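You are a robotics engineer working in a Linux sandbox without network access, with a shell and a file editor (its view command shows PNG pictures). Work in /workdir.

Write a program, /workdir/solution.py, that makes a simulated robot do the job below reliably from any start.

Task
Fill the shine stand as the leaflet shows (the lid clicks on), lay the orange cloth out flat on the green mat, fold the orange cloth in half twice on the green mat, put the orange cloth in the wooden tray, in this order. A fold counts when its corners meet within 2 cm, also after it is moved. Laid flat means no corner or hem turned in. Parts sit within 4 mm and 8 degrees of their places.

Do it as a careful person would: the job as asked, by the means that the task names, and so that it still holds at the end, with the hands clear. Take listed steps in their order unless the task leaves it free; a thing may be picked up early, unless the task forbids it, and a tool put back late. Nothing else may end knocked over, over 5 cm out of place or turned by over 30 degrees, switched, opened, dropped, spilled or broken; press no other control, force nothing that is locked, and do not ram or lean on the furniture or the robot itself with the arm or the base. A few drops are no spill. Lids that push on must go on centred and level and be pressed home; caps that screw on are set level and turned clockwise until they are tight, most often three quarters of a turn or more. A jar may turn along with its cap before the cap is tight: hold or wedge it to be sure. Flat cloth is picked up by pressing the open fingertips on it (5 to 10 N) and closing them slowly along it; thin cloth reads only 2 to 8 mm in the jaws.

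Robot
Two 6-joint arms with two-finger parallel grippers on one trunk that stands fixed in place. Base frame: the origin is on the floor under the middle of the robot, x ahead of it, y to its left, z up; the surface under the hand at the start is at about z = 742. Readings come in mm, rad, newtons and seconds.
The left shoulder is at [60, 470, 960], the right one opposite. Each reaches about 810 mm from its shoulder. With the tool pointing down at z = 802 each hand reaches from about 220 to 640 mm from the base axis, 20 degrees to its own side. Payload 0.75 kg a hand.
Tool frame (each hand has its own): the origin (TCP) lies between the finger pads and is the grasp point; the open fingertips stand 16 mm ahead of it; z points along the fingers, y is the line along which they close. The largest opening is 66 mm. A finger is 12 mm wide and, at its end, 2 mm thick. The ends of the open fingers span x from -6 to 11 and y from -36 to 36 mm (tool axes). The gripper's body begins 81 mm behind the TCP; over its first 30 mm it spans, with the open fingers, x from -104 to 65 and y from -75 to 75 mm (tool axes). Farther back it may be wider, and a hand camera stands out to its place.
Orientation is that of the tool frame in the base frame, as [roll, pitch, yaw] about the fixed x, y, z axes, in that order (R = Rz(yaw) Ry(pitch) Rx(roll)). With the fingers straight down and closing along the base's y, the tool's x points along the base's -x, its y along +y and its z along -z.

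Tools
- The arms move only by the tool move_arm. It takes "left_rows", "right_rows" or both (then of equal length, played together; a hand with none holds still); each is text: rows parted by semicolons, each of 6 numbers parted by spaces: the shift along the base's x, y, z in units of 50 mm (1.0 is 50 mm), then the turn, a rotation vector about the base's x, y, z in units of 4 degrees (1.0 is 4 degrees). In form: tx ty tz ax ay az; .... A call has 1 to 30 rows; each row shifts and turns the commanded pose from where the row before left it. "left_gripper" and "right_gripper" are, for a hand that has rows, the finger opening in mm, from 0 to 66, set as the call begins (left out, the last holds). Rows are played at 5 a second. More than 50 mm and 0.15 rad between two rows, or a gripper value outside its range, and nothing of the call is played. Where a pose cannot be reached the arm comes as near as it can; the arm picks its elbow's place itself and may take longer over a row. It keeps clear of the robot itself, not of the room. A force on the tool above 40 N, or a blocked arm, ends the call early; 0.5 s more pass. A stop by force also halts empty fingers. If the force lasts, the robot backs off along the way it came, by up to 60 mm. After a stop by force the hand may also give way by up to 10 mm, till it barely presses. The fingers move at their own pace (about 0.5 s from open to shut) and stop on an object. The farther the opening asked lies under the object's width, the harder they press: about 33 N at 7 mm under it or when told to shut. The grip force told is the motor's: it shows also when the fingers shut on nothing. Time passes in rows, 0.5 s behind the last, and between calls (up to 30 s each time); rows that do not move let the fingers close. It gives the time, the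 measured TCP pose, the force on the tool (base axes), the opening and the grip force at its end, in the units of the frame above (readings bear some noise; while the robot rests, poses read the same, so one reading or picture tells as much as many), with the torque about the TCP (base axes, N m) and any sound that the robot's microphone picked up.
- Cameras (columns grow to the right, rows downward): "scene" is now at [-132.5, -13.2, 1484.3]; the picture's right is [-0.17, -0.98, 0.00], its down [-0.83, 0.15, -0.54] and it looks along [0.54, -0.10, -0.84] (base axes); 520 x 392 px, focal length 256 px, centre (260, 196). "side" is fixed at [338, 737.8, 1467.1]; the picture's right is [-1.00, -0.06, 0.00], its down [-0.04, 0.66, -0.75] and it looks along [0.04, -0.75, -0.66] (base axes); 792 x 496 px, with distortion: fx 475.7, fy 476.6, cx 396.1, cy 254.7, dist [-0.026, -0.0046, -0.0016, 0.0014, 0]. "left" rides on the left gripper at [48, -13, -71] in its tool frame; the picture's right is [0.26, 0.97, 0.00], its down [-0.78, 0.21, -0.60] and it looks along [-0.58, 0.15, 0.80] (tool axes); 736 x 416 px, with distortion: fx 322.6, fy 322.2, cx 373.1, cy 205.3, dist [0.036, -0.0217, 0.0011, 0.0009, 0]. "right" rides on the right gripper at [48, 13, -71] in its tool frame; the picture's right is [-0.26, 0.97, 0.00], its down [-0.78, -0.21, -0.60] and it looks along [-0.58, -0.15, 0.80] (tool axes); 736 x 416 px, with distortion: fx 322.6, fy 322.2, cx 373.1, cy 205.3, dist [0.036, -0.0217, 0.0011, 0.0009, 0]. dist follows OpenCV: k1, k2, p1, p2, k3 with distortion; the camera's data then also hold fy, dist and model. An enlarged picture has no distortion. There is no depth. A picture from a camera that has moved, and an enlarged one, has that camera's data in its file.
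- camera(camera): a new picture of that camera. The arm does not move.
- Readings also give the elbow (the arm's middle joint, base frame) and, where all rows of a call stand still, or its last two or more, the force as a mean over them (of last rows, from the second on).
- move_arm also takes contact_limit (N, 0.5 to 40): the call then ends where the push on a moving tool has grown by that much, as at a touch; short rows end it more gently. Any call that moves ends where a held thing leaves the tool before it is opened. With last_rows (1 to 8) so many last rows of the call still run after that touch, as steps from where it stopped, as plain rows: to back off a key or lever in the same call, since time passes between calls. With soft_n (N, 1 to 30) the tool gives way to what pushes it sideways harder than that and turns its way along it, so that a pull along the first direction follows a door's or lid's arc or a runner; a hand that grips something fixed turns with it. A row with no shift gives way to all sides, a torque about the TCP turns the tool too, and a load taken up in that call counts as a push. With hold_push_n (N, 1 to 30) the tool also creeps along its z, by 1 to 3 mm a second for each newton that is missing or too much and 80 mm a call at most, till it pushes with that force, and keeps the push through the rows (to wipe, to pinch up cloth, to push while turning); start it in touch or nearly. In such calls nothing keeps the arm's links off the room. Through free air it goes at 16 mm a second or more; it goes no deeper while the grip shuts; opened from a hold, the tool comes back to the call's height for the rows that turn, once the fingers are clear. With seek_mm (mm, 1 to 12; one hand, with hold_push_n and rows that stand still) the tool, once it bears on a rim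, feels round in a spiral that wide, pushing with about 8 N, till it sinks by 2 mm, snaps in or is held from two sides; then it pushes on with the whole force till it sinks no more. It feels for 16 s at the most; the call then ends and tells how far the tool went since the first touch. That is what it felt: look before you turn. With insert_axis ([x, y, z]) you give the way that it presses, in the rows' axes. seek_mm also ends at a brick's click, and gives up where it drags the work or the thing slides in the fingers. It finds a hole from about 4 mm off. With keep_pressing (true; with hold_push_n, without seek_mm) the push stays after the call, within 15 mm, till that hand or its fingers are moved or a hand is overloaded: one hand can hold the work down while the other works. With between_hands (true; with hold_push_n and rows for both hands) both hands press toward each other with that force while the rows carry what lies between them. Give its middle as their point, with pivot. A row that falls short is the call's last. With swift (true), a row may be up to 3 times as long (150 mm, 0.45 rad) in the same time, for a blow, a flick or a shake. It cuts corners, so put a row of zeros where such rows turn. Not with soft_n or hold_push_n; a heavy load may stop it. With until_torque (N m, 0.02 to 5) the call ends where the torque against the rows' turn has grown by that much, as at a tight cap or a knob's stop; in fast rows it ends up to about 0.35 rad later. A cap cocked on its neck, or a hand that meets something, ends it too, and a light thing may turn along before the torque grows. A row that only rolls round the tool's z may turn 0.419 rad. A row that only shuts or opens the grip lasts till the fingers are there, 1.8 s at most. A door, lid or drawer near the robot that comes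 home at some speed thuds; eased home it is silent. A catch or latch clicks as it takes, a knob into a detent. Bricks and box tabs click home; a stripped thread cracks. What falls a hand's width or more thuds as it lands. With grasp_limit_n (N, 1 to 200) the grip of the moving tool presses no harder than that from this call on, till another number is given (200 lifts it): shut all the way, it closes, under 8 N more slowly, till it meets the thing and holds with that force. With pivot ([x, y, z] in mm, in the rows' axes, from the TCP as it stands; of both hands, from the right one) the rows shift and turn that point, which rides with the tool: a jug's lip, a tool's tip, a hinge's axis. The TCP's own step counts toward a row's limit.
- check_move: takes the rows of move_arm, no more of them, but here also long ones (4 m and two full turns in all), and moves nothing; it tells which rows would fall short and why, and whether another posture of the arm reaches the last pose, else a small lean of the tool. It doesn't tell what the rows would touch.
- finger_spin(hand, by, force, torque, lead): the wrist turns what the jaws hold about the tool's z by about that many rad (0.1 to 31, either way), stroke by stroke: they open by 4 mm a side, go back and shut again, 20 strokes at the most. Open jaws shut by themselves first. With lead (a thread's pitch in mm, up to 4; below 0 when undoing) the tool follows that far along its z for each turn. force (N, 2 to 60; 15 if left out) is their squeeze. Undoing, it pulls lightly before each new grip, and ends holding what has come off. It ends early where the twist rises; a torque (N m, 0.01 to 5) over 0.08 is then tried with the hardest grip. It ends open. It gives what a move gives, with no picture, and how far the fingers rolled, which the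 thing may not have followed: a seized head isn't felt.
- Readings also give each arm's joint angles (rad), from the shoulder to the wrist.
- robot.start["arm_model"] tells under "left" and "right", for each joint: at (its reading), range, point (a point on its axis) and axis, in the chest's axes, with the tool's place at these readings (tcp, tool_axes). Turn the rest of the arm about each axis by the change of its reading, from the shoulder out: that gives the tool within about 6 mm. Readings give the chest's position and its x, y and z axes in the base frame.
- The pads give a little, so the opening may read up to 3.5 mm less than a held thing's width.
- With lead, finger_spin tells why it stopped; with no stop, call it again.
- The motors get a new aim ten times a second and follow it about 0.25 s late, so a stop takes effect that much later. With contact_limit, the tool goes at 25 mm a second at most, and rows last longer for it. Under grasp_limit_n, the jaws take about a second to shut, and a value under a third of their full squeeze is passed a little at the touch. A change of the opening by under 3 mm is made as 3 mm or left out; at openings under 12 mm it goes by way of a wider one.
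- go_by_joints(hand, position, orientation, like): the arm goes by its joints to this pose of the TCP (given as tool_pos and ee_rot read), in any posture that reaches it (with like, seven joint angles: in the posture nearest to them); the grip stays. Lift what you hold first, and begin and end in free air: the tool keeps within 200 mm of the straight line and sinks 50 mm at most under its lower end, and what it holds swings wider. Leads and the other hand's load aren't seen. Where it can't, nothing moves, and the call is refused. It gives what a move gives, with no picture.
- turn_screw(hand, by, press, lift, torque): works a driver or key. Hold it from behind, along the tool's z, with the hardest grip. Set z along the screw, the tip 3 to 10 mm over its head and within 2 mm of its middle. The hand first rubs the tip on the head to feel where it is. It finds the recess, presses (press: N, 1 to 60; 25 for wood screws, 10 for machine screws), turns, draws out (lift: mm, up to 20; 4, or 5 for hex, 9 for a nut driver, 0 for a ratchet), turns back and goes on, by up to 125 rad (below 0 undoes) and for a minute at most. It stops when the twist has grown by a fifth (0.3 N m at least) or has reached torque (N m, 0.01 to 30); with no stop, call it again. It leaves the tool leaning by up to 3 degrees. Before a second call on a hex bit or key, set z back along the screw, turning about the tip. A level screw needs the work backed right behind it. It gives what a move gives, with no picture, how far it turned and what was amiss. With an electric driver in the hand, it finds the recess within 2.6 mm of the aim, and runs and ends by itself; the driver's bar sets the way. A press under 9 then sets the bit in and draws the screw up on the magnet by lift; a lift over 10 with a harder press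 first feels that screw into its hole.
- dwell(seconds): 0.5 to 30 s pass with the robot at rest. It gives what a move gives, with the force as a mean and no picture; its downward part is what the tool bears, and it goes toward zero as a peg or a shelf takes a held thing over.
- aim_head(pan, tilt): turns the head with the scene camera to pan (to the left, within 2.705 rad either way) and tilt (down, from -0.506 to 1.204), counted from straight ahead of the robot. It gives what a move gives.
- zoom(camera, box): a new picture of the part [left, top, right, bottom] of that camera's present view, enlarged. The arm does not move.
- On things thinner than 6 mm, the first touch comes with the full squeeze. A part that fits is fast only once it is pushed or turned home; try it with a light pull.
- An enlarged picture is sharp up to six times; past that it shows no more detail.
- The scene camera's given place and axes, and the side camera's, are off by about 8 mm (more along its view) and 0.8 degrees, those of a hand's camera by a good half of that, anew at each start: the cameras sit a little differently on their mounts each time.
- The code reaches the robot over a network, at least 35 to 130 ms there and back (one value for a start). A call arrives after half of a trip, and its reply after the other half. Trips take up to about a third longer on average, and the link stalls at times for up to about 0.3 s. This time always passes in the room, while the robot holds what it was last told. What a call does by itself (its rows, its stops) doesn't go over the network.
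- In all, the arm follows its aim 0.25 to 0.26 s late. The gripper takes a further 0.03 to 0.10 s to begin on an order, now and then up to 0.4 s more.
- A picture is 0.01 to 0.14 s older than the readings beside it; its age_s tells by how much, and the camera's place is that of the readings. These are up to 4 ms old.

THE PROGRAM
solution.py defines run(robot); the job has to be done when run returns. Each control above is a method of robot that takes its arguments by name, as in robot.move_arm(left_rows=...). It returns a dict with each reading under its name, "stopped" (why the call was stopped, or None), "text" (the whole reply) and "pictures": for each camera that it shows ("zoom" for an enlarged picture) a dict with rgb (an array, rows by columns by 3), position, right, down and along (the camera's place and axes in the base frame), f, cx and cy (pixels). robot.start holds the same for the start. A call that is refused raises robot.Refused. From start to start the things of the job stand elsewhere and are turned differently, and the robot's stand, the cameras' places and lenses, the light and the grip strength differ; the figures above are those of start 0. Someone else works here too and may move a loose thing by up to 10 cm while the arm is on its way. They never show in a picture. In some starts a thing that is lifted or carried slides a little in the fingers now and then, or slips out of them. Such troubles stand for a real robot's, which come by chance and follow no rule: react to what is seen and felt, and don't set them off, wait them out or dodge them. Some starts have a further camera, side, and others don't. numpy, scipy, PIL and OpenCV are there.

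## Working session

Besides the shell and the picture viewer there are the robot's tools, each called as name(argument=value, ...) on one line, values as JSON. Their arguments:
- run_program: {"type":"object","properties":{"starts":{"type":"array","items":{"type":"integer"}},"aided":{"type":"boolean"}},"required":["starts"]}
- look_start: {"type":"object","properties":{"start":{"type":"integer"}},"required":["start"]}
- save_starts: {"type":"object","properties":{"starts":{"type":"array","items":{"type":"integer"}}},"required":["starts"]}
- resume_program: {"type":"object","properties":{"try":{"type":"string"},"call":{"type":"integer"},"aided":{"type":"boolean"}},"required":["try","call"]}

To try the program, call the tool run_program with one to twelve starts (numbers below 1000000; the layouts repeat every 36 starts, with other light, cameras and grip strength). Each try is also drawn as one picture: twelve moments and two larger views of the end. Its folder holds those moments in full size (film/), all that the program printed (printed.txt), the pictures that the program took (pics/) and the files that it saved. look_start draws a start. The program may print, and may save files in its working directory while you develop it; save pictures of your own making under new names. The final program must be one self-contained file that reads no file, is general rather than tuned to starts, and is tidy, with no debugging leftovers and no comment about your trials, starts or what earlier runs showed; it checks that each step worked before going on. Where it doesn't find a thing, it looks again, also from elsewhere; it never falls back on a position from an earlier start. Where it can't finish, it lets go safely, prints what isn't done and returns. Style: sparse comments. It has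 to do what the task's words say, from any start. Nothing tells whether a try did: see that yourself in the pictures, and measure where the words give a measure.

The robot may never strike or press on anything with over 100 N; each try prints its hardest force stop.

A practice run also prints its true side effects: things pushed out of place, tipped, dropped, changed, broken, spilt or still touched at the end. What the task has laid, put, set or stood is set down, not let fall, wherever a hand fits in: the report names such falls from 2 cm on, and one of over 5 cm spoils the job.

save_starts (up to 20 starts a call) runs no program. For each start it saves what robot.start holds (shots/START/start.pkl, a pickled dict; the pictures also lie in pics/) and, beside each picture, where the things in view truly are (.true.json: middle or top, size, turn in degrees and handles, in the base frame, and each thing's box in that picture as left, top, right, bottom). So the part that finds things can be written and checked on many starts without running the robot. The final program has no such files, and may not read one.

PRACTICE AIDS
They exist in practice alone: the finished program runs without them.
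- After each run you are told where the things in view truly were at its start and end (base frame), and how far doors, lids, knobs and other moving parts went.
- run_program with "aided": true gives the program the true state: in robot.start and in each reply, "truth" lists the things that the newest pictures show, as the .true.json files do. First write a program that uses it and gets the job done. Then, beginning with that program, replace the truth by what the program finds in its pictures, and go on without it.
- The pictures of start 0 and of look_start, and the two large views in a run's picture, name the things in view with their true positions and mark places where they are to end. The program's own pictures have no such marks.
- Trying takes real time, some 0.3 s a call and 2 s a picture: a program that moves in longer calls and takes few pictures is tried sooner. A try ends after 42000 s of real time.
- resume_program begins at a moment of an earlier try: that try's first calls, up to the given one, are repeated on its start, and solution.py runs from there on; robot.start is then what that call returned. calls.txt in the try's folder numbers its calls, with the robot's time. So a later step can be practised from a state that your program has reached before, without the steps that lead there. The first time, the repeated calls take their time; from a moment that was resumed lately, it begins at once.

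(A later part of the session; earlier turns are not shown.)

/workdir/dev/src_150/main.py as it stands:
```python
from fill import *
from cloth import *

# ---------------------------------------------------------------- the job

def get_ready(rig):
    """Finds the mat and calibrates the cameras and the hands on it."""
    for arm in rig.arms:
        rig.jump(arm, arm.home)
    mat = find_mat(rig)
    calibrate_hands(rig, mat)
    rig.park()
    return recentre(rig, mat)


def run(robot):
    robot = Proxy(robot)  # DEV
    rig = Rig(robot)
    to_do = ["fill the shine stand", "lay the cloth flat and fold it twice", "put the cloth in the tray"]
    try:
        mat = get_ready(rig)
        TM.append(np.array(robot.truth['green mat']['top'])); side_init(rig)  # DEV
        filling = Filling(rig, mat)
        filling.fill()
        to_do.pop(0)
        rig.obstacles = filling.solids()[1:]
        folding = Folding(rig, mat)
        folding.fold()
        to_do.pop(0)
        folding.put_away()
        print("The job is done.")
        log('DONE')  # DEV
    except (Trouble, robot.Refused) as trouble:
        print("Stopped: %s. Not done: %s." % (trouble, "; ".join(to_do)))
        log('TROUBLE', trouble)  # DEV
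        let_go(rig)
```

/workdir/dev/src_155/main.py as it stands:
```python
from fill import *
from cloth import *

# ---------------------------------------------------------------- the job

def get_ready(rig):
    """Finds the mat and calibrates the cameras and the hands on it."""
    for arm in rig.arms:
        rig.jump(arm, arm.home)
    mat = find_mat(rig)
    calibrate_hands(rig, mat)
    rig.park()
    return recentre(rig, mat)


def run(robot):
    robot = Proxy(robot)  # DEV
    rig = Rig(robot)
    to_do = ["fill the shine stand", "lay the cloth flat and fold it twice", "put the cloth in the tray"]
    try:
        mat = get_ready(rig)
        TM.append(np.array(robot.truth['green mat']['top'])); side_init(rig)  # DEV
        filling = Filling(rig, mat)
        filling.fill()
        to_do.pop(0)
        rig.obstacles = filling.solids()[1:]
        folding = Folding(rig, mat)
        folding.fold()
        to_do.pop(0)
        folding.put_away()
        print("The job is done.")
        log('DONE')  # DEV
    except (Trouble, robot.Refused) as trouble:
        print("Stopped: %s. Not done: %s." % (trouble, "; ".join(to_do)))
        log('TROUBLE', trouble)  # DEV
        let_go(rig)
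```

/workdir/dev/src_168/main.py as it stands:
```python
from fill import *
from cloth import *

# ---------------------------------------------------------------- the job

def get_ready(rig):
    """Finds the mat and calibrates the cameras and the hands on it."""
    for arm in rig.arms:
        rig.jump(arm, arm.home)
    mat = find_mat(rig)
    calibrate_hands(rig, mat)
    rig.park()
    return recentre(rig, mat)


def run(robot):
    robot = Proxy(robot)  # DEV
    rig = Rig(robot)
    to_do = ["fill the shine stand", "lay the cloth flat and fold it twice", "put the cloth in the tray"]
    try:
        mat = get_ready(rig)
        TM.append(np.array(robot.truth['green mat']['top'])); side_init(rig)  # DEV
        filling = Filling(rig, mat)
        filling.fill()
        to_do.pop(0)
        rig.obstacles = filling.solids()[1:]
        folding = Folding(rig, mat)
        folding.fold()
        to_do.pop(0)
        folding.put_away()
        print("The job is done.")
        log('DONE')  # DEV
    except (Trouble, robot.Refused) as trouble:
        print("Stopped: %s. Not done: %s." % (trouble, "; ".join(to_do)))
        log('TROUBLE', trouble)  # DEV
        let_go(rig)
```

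View /workdir/runs/168_start1032/film.png

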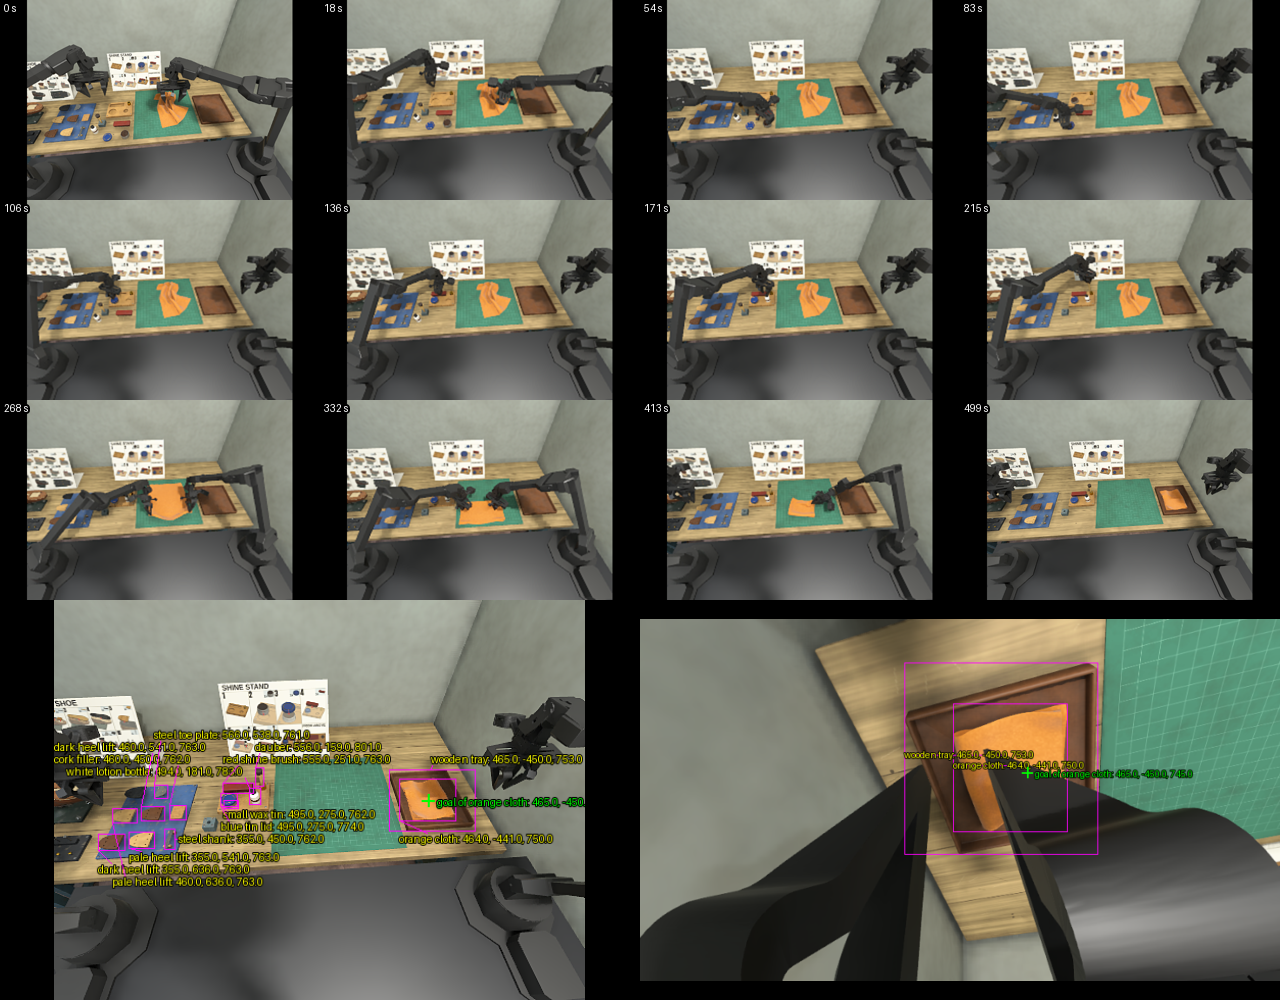

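```bash
cd /workdir; sed -n 300,360p src/cloth.py; ls runs/168_start1032/pics | grep png | tail -40 | tr '\n' ' '
```

```text
        start = [] if curled else [(-85, hang + 24)]
        hem.carry(place, *start, (33, hang - 25), (half + 8, hang - half + 12), step=25, rest=2)
        return place

    def turn_over(self, shape):
        """Opens the cloth out so that its other hem comes to lie in front."""
        frame, hem = self.take_corners(shape)
        place = self.lay_free_hem(Pose(frame.p, self.mat.R), hem, True)
        hem.carry(place, (130, 90), (92, 22), step=18)
        hem.go(hem.at(place, 92, 22), grip=44)
        hem.leave(place, 92)
        return self.see()

    def fold_once(self, shape):
        """Lifts the near hem, lays the far one down in front, and brings the near one back onto it."""
        if not shape.is_flat(self.leeway):
            shape = self.flatten(shape)
        frame, hem = self.over_hem(shape, BITE / 2 - 2, BITE + 4)
        self.pinch(shape, hem.at(frame, BITE / 2 - 2, 1.5))
        if min(arm.opening for arm in self.rig.arms) < PLEAT:
            raise Miss("only the very hem was caught")
        place = self.lay_free_hem(frame, hem)
        laid = self.see(place.p, 200)
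        ends = [laid.corner_toward(place, (-1, side)).p for side in (1, -1)]
        note(self, 'lay1', laid, place, ends)  # DEV
        slant = shape.slant()
        frame = hem_frame(*ends) @ (Pose([-2.3, -9.7, 0], rot_z(0.034)) if slant > 0 else Pose([-4, 1, 0]))
        hem.carry(frame, (120, 108), (79, 76, 17), (50, 44, 35), step=18)
        hem.release(frame)
        shape = self.see(place.apply([60, 0, 0]), 210, 4)
        gaps = np.subtract([corner.p for corner in shape.extremes()[:2]], ends) @ frame.R
        log('gaps', slant, I(gaps[:, :2]))  # DEV
        self.overhang = np.clip(2.5 - gaps[1, 0], -2.5, 14)
        if max(norm(gaps).max() - 28, -16 - gaps[int(slant > 0), 0]) > self.leeway or not shape.is_folded_once():
            note(self, 'bad1', shape, self.mat)  # DEV
            raise Mishap("the corners of the first fold do not meet")
        return shape

    def swing(self, shape, start, goal):
        """Slides the folded cloth from pose to pose under two fingertips; its hems are on their -y side."""
        rig = self.rig
        # Far from its shoulder, the left wrist would straighten out.
        nearer = np.interp(norm((self.crosswise.p - self.left.shoulder)[:2]), [775, 805], [7, 29])

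        def on(part):
            frame = start.moved(part * start.twist_to(goal))
            reach, (x, y, _) = np.abs(frame.R) @ HALF_FOLDED, frame.p
            if part:
                frame = Pose([max(x, 295 + reach[0]), min(y, self.mat.p[1] + 222 - reach[1]), MAT_Z], frame.R)
            return {arm: touching(arm, frame.apply(spot), frame.yaw + np.pi / 4)
                    for arm, spot in zip(rig.arms, ((-122, nearer, 3), (97, 2, 3)))}

        go(rig, raised(on(0), 120), grip=0)
        self.press(shape, on(0), 6)
        drag(rig, [on(part) for part in np.linspace(0, 1, 25)[1:]], 6)
        turned = self.see(goal.p, 230, 3)
        box, sides = turned.box()
        if sides.argmax() != np.abs(goal.R[:, 0]).argmax() or abs(box.yaw) > 0.25:
            raise Mishap("the cloth did not turn")
        return turned

132_left.png 139_left.png 140_zoom.png 151_left.png 153_zoom.png 154_zoom.png 156_left.png 166_left.png 167_zoom.png 183_left.png 184_zoom.png 201_left.png 203_zoom.png 204_zoom.png 209_zoom.png 224_zoom.png 230_zoom.png 236_zoom.png 241_zoom.png 250_zoom.png 257_zoom.png 262_zoom.png 268_zoom.png 273_zoom.png 286_zoom.png 293_zoom.png 299_zoom.png 301_right.png 302_left.png 317_zoom.png 321_zoom.png 327_zoom.png 328_zoom.png 329_zoom.png 335_zoom.png 341_zoom.png 342_zoom.png 349_zoom.png 361_zoom.png 367_zoom.png 
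```

```bash
cd /workdir && cat src/clothvis.py; cat dev/mont.py
```

```text
from core import *
from calib import *
from clear import *

# ---------------------------------------------------------------- seeing the cloth

CLOTH_WIDTH, CLOTH_LENGTH = 290.0, 350.0


def unclipped(view):
    """The picture with its red made up from how yellow it is, where that has run into the top of the range."""
    red, green, blue = np.moveaxis(view.rgb + 8.0, -1, 0)
    likely = np.maximum(0.88 * green * (green / blue) ** 0.8 - red, 0)
    clipped = np.clip((blur(view.rgb[..., 0], 0.8) / view.gains[0] - 240) / 8, 0, 1)
    return np.dstack([view.rgb[..., 0] + likely * clipped, view.rgb[..., 1:]])


def chroma(view):
    logs = np.log(blur(unclipped(view), 0.8) + 8)
    return logs[..., :2] - logs[..., 1:]


def cloth_mask(view, mat):
    """Orange on the mat, and where it goes on past the mat's edge."""
    pixels = np.stack(np.meshgrid(*map(np.arange, view.size)), -1)
    beyond = np.abs(mat.local(view.on_level(pixels, MAT_Z))[..., :2]).max(-1) - MAT_HALF
    tint = chroma(view)
    red, light = tint[..., 0], blur(unclipped(view)[..., 0], 0.8)
    sure = cv2.erode(largest_blob((beyond < -4) & (red > 0.2) & (tint[..., 1] > 0.25)), disc(3)) > 0
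    if sure.sum() < 200:
        return None
    cloth, bright = np.median(red[sure]), np.median(light[sure])
    rim = (beyond > 4) & (beyond < 14) & (light > 0.4 * bright)
    wood = np.percentile(red[rim], 40) if rim.any() else 0.4 * cloth
    green = (beyond < -4) & (red < -0.2)
    dull = np.median(light[green]) if green.any() else 0.3 * bright
    on_mat = (beyond < -1.5) & (red > 0.08) & ((light > (bright + dull) / 2) | (red > 0.6 * cloth))
    off_mat = (beyond < 90) & (red > 0.3 * wood + 0.7 * cloth) & (light > 0.75 * bright)
    mask = cv2.morphologyEx((on_mat | off_mat).astype(np.uint8), cv2.MORPH_OPEN, disc(1))
    labels = cv2.connectedComponents(mask)[1]
    return ndimage.binary_fill_holes(labels == np.bincount(labels[sure & (mask > 0)]).argmax())


def even_outline(view, mask, z):
    """The mask's outline at height z, anticlockwise, a point to the millimetre."""
    points = view.on_level(ndimage.gaussian_filter1d(outline(mask), 0.8, axis=0, mode="wrap"), z)
    if cv2.contourArea(points[:, :2].astype(np.float32), True) < 0:
        points = points[::-1]
    points = np.r_[points, points[:1]]
    run = np.r_[0, np.cumsum(norm(np.diff(points, axis=0)))]
    return np.stack([np.interp(np.arange(0, run[-1]), run, column) for column in points.T], -1)


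class Corner:
    """A corner of an outline, from straight lines fitted to either side of it."""

    def __init__(self, edge, index, span=32):
        self.index = index
        lines, self.kink = [], 0.0
        for side in (-1, 1):
            points = edge[(index + side * np.arange(5, 55)) % len(edge), :2]
            self.kink = max(self.kink, np.ptp(points @ np.linalg.svd(points - points.mean(0))[2][1]))
            points = edge[(index + side * np.arange(6, span)) % len(edge), :2]
            direction = np.linalg.svd(points - points.mean(0))[2][0]
            lines.append((points.mean(0), direction * np.sign(direction @ (points[-1] - points[0]))))
        (a, u), (b, v) = lines
        self.angle = np.arccos(np.clip(u @ v, -1, 1))
        self.inward = heading(u + v)
        meet = a + u * np.linalg.lstsq(np.c_[u, -v], b - a, rcond=None)[0][0]
        self.p = at_height(meet if norm(meet - edge[index, :2]) < 7 else edge[index], MAT_Z)
        self.bluntness = norm(meet - edge[index, :2])

    def is_square(self, leeway=0.0):
        return self.kink < 6.5 + leeway and 1.2 < self.angle < 1.85 + leeway / 16


class ClothShape:
    def __init__(self, view, mask, z=MAT_Z + 2):
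        self.view, self.mask = view, mask
        self.edge = edge = even_outline(view, mask, z)
        flat = edge[:, :2].astype(np.float32)
        self.area = cv2.contourArea(flat)
        moments = cv2.moments(flat)
        self.centre = np.array([moments["m10"] / moments["m00"], moments["m01"] / moments["m00"], MAT_Z])
        before, after = unit(edge - np.roll(edge, 16, 0)), unit(np.roll(edge, -16, 0) - edge)
        turn = np.arctan2(np.cross(before, after)[:, 2], (before * after).sum(1))
        sharp = (turn == ndimage.maximum_filter1d(turn, 31, mode="wrap")) & (turn > 0.8)
        self.corners = [Corner(edge, index) for index in np.flatnonzero(sharp)]

    def box(self):
        """The smallest box round the cloth: its pose, turned least from the base's axes, and its sides."""
        centre, size, angle = cv2.minAreaRect(self.edge[:, :2].astype(np.float32))
        yaw = wrap(np.radians(angle), np.pi / 2)
        swapped = abs(np.sin(np.radians(angle) - yaw)) > 0.5
        return Pose(at_height(centre, MAT_Z), rot_z(yaw)), np.array(size[::-1] if swapped else size)

    def corner_toward(self, frame, way):
        return Corner(self.edge, (frame.local(self.edge)[:, :2] @ way).argmax())

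    def extremes(self):
        """The outermost corners: near left, near right, far right, far left."""
        return [self.corner_toward(self.box()[0], way) for way in ((-1, 1), (-1, -1), (1, -1), (1, 1))]

    def edge_at(self, frame, x):
        """The outline's point at x on the frame's +y side."""
        local = frame.local(self.edge)
        y = (local[:, 1] - 9 * np.maximum(np.abs(local[:, 0] - x) - 5, 0)).max()
        return at_height(frame.apply([x, y, 0]), MAT_Z)

    def sides(self):
        """The lengths of the near, right, far and left side."""
        points = np.array([corner.p for corner in self.extremes()])
        return norm(points - np.roll(points, -1, 0))

    def slant(self):
        """The cloth is cut a little askew: 1 if its diagonal from near right to far left is the longer one, else -1."""
        a, b, c, d = (corner.p for corner in self.extremes())
        return 1 if norm(b - d) > norm(a - c) + 4 else -1

    def creases(self, margin):
        """The area of the dark lines that tucks and edges make more than margin inside the outline."""
        scale, light = self.view.scale(self.centre), blur(unclipped(self.view)[..., 0], 0.7)
        dark = light < 0.7 * cv2.morphologyEx(light, cv2.MORPH_CLOSE, disc(4 * scale))
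        return cv2.erode(self.mask.astype(np.uint8), disc(margin * scale))[dark].sum() / scale ** 2

    def measures(self, long, short, leeway):
        """Whether it is about a rectangle of that size."""
        size = np.sort(self.box()[1])
        return np.abs(size - [short, long]).max() < leeway and self.area > 0.8 * size.prod()

    def is_doubled(self):
        return self.measures(CLOTH_WIDTH + 25, CLOTH_LENGTH / 2 + 13, 28)

    def is_flat(self, leeway=0.0):
        log('is_flat', I(self.sides()), I([c.kink for c in self.extremes()]), I([c.angle * 57.3 for c in self.extremes()]), int(self.creases(4)), round(self.area / 290 / 350, 3))  # DEV
        return (self.area > 0.97 * CLOTH_WIDTH * CLOTH_LENGTH and self.creases(4) < 15
                and (self.sides() > [CLOTH_WIDTH - 10 - leeway, CLOTH_LENGTH - 11 - leeway] * 2).all()
                and all(corner.is_square(leeway) for corner in self.extremes()))

    def is_folded_once(self):
        log('is_folded', I(self.sides()), int(self.creases(4)))  # DEV
        return self.creases(14) < 17 and np.abs(self.sides() - [CLOTH_WIDTH + 6, CLOTH_LENGTH / 2] * 2).max() < 23

    def is_folded_twice(self):
        return self.measures(CLOTH_LENGTH / 2 + 10, CLOTH_WIDTH / 2 + 18, 24)

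    def still_in(self, view, mat):
        """Whether a new picture, in which the arms may hide much, has the outline in the same place."""
        outward = np.cross(unit(np.roll(self.edge, -6, 0) - np.roll(self.edge, 6, 0)), UP)
        points = np.array([self.edge - 4 * outward, self.edge + 4 * outward])
        points = points[:, np.abs(mat.local(points[1])[:, :2]).max(1) < MAT_HALF - 3]
        red = sample(chroma(view), view.project(points))[..., 0] * [[1], [-1]]
        log('still', (red > 0.25).sum(), (red < -0.25).sum())  # DEV
        return (red < -0.25).sum() < 25 + 0.05 * (red > 0.25).sum()


def outlooks(rig, point, radius):
    """Views of a place from the head, and then from the right hand if that is idle."""
    arm = rig.right
    for view in (rig.head_view(point, radius + more) for more in (0, 160)):
        hide_arm(view, arm)
        yield view
    if norm(arm.aim.p - arm.home.p) < 40:
        view = look_from_hand(rig, arm, point, distance=380)
        rig.park(arm)
        yield view


def see_cloth(rig, mat, point=None, radius=330, height=2):
    for view in outlooks(rig, mat.p - [25, 0, 0] if point is None else point, radius):
        mask = cloth_mask(view, mat)
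        if mask is not None:
            return ClothShape(view, mask, MAT_Z + height)
    raise Trouble("the cloth was not found on the mat")


def far_corner(edge, frame, side):
    """An outline's far corner on that side of the frame; midway between those of two layers where both show."""
    local = frame.local(edge)[:, :2] * [1, side]
    near = norm(local - local[local.sum(1).argmax()]) < 24
    return at_height(edge[near][(local[near] @ [[2, 1], [1, 2]]).argmax(0)].mean(0), MAT_Z)


def corner_under_hand(rig, arm, mat, expected):
    """Finds a corner anew that lies below the cloth which the hand holds."""
    view = hand_view(rig, arm)
    cv2.imwrite('v_low%s.png' % arm.side[0], view.rgb[..., ::-1])  # DEV
    mask = cloth_mask(view, mat)
    if mask is None:
        return expected
    # The gripper's rim mirrors the cloth in a thin streak.
    edge = even_outline(view, cv2.morphologyEx(mask.astype(np.uint8), cv2.MORPH_OPEN, disc(3)), MAT_Z + 3)
    below = arm.pose.local(edge)[:, 1] * np.sign(arm.pose.R[2, 1]) < -12
    edge = edge[below & (norm(edge - expected.p) < 55)]
    found = far_corner(edge, expected, 1 if arm is rig.left else -1) if len(edge) else expected.p
    # The pull runs along x, so the corner cannot have gone far across that.
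    return expected @ Pose(np.clip(expected.local(found), [-20, -4, 0], [20, 4, 0]) * (norm(found - expected.p) < 20))


def see_cloth_in_tray(rig, tray, earlier):
    """Finds the cloth against the wood by the tint that it had in an earlier picture."""
    view = rig.head_view(tray.p, 260)
    like = (chroma(view) > 0.72 * np.median(chroma(earlier.view)[earlier.mask], 0)).all(2)
    mask = largest_blob(cv2.morphologyEx(like.astype(np.uint8), cv2.MORPH_OPEN, disc(3)))
    if mask.sum() < 500:
        return None
    return ClothShape(view, cv2.fillConvexPoly(mask, cv2.convexHull(np.int32(outline(mask))), 1) > 0, MAT_Z + 8)
import sys,glob,numpy as np,cv2
def mont(ims,out,cols=3,w=None,labels=None):
    w=w or max(i.shape[1] for i in ims)
    ims=[cv2.resize(i,(w,int(i.shape[0]*w/i.shape[1])),interpolation=cv2.INTER_AREA) for i in ims]
    h=max(i.shape[0] for i in ims); rows=-(-len(ims)//cols)
    o=np.zeros((rows*h,cols*w,3),np.uint8)
    for k,i in enumerate(ims):
        if i.ndim==2: i=np.dstack([i]*3)
        i=np.ascontiguousarray(i)
        if labels: cv2.putText(i,str(labels[k]),(4,14),0,.5,(0,0,0),3);cv2.putText(i,str(labels[k]),(4,14),0,.5,(255,255,255),1)
        o[k//cols*h:k//cols*h+i.shape[0],k%cols*w:(k%cols+1)*w]=i
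    cv2.imwrite(out,o[...,::-1])
if __name__=='__main__':
    import os; fs=[f for f in sys.argv[3:] if os.path.exists(f)]
    mont([cv2.imread(f)[...,::-1] for f in fs],'/workdir/tmp/v.png',int(sys.argv[1]),int(sys.argv[2]),[f.split('runs/')[-1].replace('/pics','').replace('_start','s')[:-4] for f in fs])
```

```bash
cd /workdir && d=runs/168_start1032/pics; python3 dev/mont.py 4 400 $d/{224,236,250,257,268,286,293,299}_zoom.png $d/301_right.png $d/302_left.png $d/{317,327,328,341,349,361,367}_zoom.png
```

```text
(no output)
```

View /workdir/tmp/v.png

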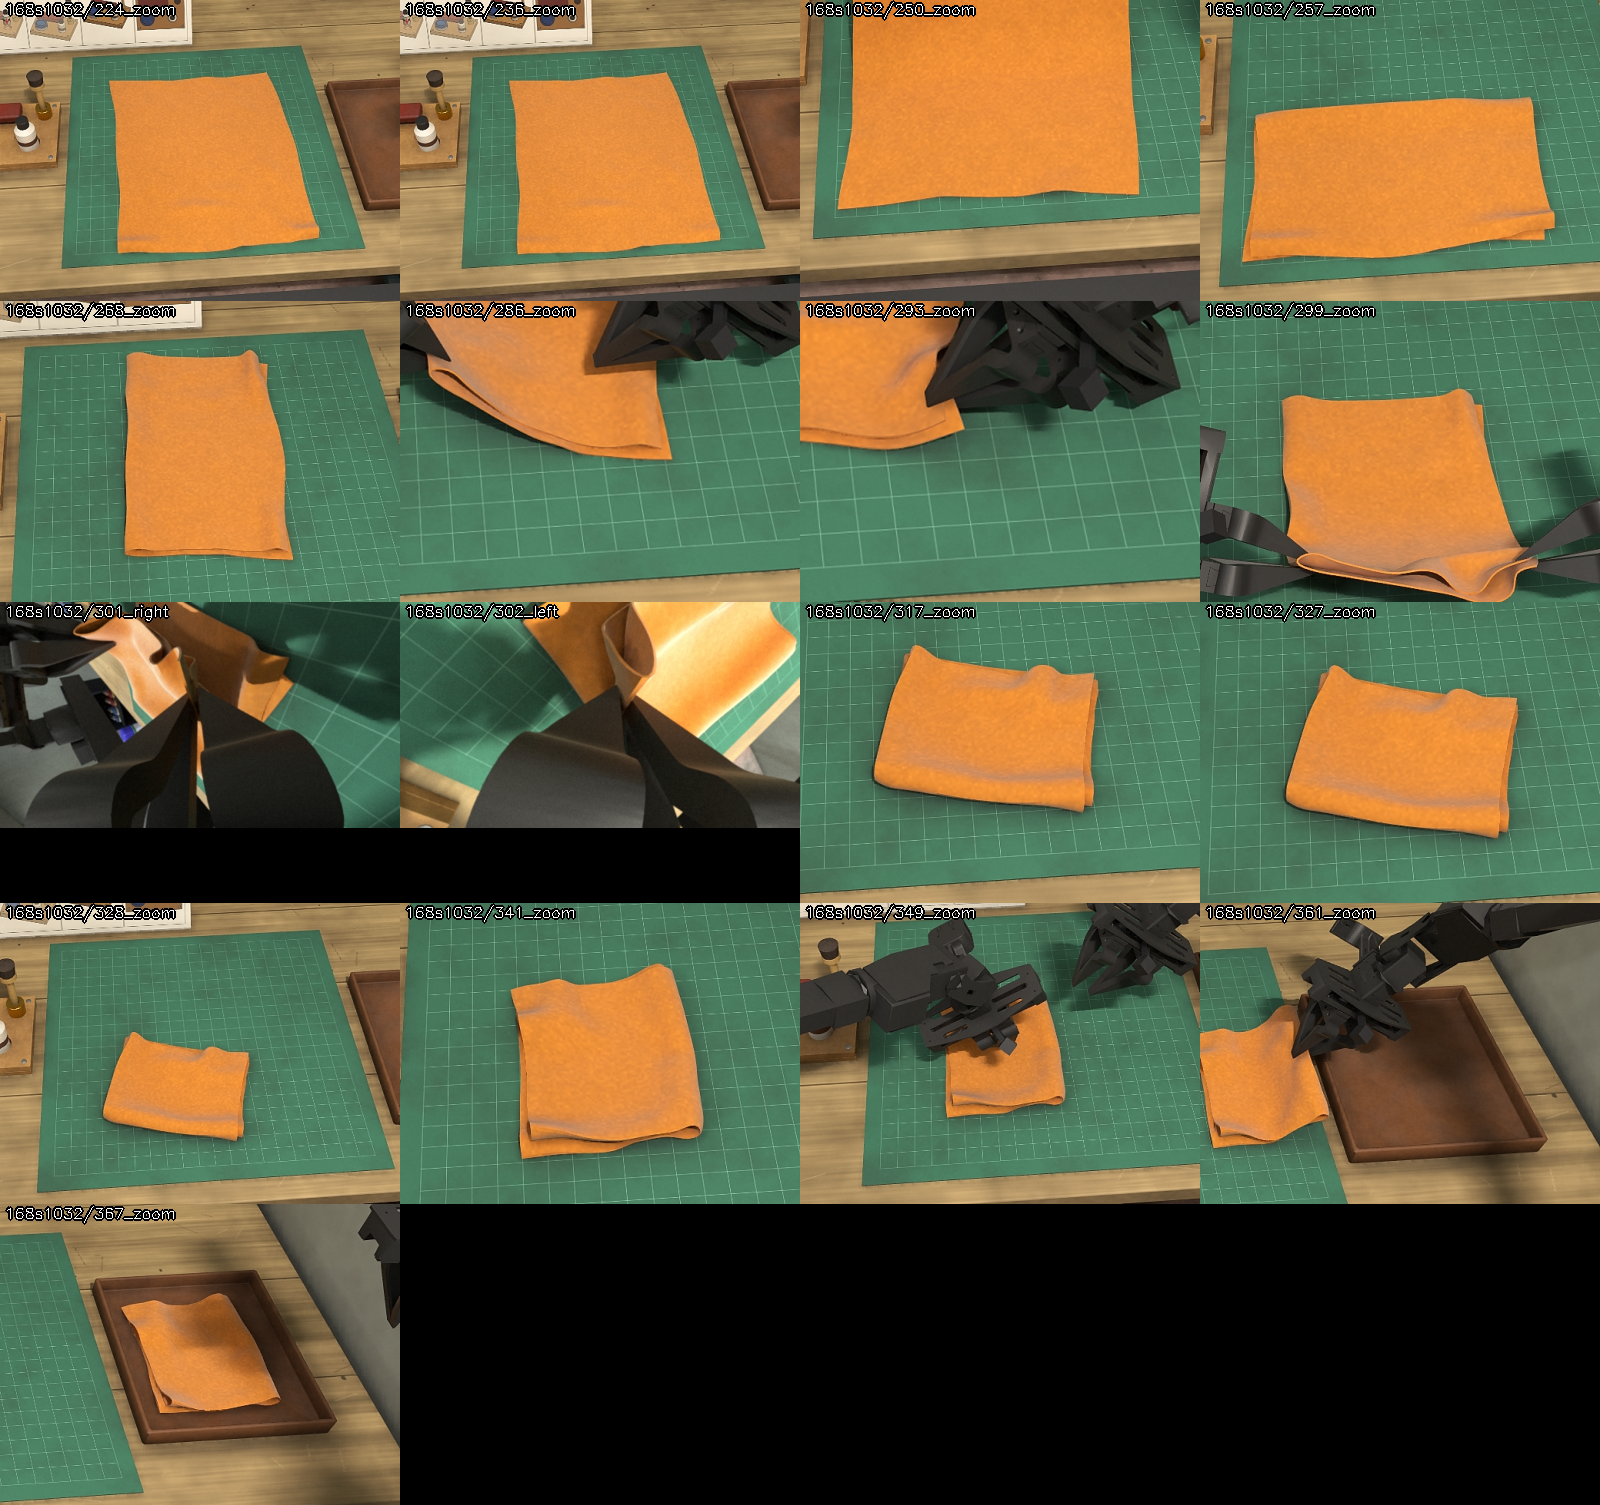

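```bash
cd /workdir && cat dev/full_cloth.py; echo; cat dev/full.py; echo; grep -l "RESULT stow" runs/*/log.txt | sed 's/_start.*//' | sort | uniq -c | tail -30; grep -n "rot_z(0.034)\|hem_frame(\*ends)" dev/solution_*.py dev/cloth_0{79,85}.py dev/cloth_101.py | cut -c1-220; ls cache | tr '\n' ' '
```

```text
import sys; sys.path.insert(0,'/workdir/src')
from cloth import *
V={}
def run(robot):
    P.update(V.get(start_no(),{}))
    try:
        rig,mat=begin(robot); virtual_stand(mat); rig.obstacles=VS; f=Folding(rig,mat); f.fold(); f.put_away(); log('DONE')
    except Trouble as e: log('TROUBLE',e); let_go(rig)
    away(rig)

import sys; sys.path.insert(0,'/workdir/src')
import main
from devlib import *
V={}
def run(robot):
    made=[]; R=main.Rig
    def rig_(r): made.append(R(r)); return made[-1]
    main.Rig=rig_
    main.P.update(V.get(main.start_no(),{})); main.run(robot)
    rig=made[0]; rig.robot.camera(camera='scene'); t=rig.robot.truth
    goals={'small wax tin':(0.5,375,20),'white lotion bottle':(0.5,280,41),'red shine brush':(60.5,350,21),'dauber':(61,259,59),'blue tin lid':(0.5,375,32)}
    c=np.array(t['orange cloth']['own_corners'])
    log('END parts %.1f'%max(norm(np.array(t[n]['centre'])-TM[0]-g) for n,g in goals.items()),'corners %.1f'%norm(c[:,None]-c[None]).max(),I(c.mean(0)-TM[0]),'calls',len(rig.robot.calls))
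    away(rig)

      7 runs/069
     10 runs/070
      8 runs/071
      7 runs/072
     10 runs/073
      9 runs/074
     11 runs/076
      8 runs/077
     12 runs/078
     10 runs/079
     10 runs/080
      3 runs/081
     12 runs/084
     11 runs/085
      8 runs/086
      6 runs/087
     10 runs/088
     12 runs/094
     12 runs/095
     12 runs/096
     10 runs/100
     11 runs/101
     11 runs/102
      4 runs/103
     12 runs/104
     12 runs/118
      1 runs/122
     12 runs/129
      3 runs/150
      1 runs/166
dev/solution_075.py:1664:        frame = hem_frame(*ends) @ Pose([-P['over'], P['dy'], 0], rot_z(np.radians(P['turn'])))
dev/solution_098.py:1797:        frame = hem_frame(*ends) @ (Pose([-4, -8.5, 0], rot_z(0.023)) if slant > 0 else Pose([-4, 1, 0]))
dev/solution_106.py:1844:        frame = hem_frame(*ends) @ (Pose([-2.3, -9.7, 0], rot_z(0.034)) if slant > 0 else Pose([-4, 1, 0]))
dev/solution_113.py:1906:        frame = hem_frame(*ends) @ (Pose([-2.3, -9.7, 0], rot_z(0.034)) if slant > 0 else Pose([-4, 1, 0]))
dev/solution_119.py:2030:        frame = hem_frame(*ends) @ (Pose([-2.3, -9.7, 0], rot_z(0.034)) if slant > 0 else Pose([-4, 1, 0]))
dev/solution_123.py:2030:        frame = hem_frame(*ends) @ (Pose([-2.3, -9.7, 0], rot_z(0.034)) if slant > 0 else Pose([-4, 1, 0]))
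dev/solution_129.py:2043:        frame = hem_frame(*ends) @ (Pose([-2.3, -9.7, 0], rot_z(0.034)) if slant > 0 else Pose([-4, 1, 0]))
dev/solution_138.py:2044:        frame = hem_frame(*ends) @ (Pose([-2.3, -9.7, 0], rot_z(0.034)) if slant > 0 else Pose([-4, 1, 0]))
dev/solution_155.py:2095:        frame = hem_frame(*ends) @ (Pose([-2.3, -9.7, 0], rot_z(0.034)) if slant > 0 else Pose([-4, 1, 0]))
dev/solution_168.py:2123:        frame = hem_frame(*ends) @ (Pose([-2.3, -9.7, 0], rot_z(0.034)) if slant > 0 else Pose([-4, 1, 0]))
dev/cloth_079.py:253:        frame = hem_frame(*ends) @ Pose([-P['over'], P['dy'], 0], rot_z(np.radians(P['turn'])))
dev/cloth_085.py:263:        frame = hem_frame(*ends) @ Pose([-4, -9.5 * slant, 0], rot_z(0.023 * slant))
dev/cloth_101.py:287:        frame = hem_frame(*ends) @ (Pose([-4, -8.5, 0], rot_z(0.023)) if slant > 0 else Pose([-4, 1, 0]))
0.pkl 1.pkl 10.pkl 11.pkl 12.pkl 13.pkl 14.pkl 15.pkl 16.pkl 17.pkl 2.pkl 3.pkl 39.pkl 4.pkl 5.pkl 6.pkl 7.pkl 8.pkl 837.pkl 9.pkl 
```

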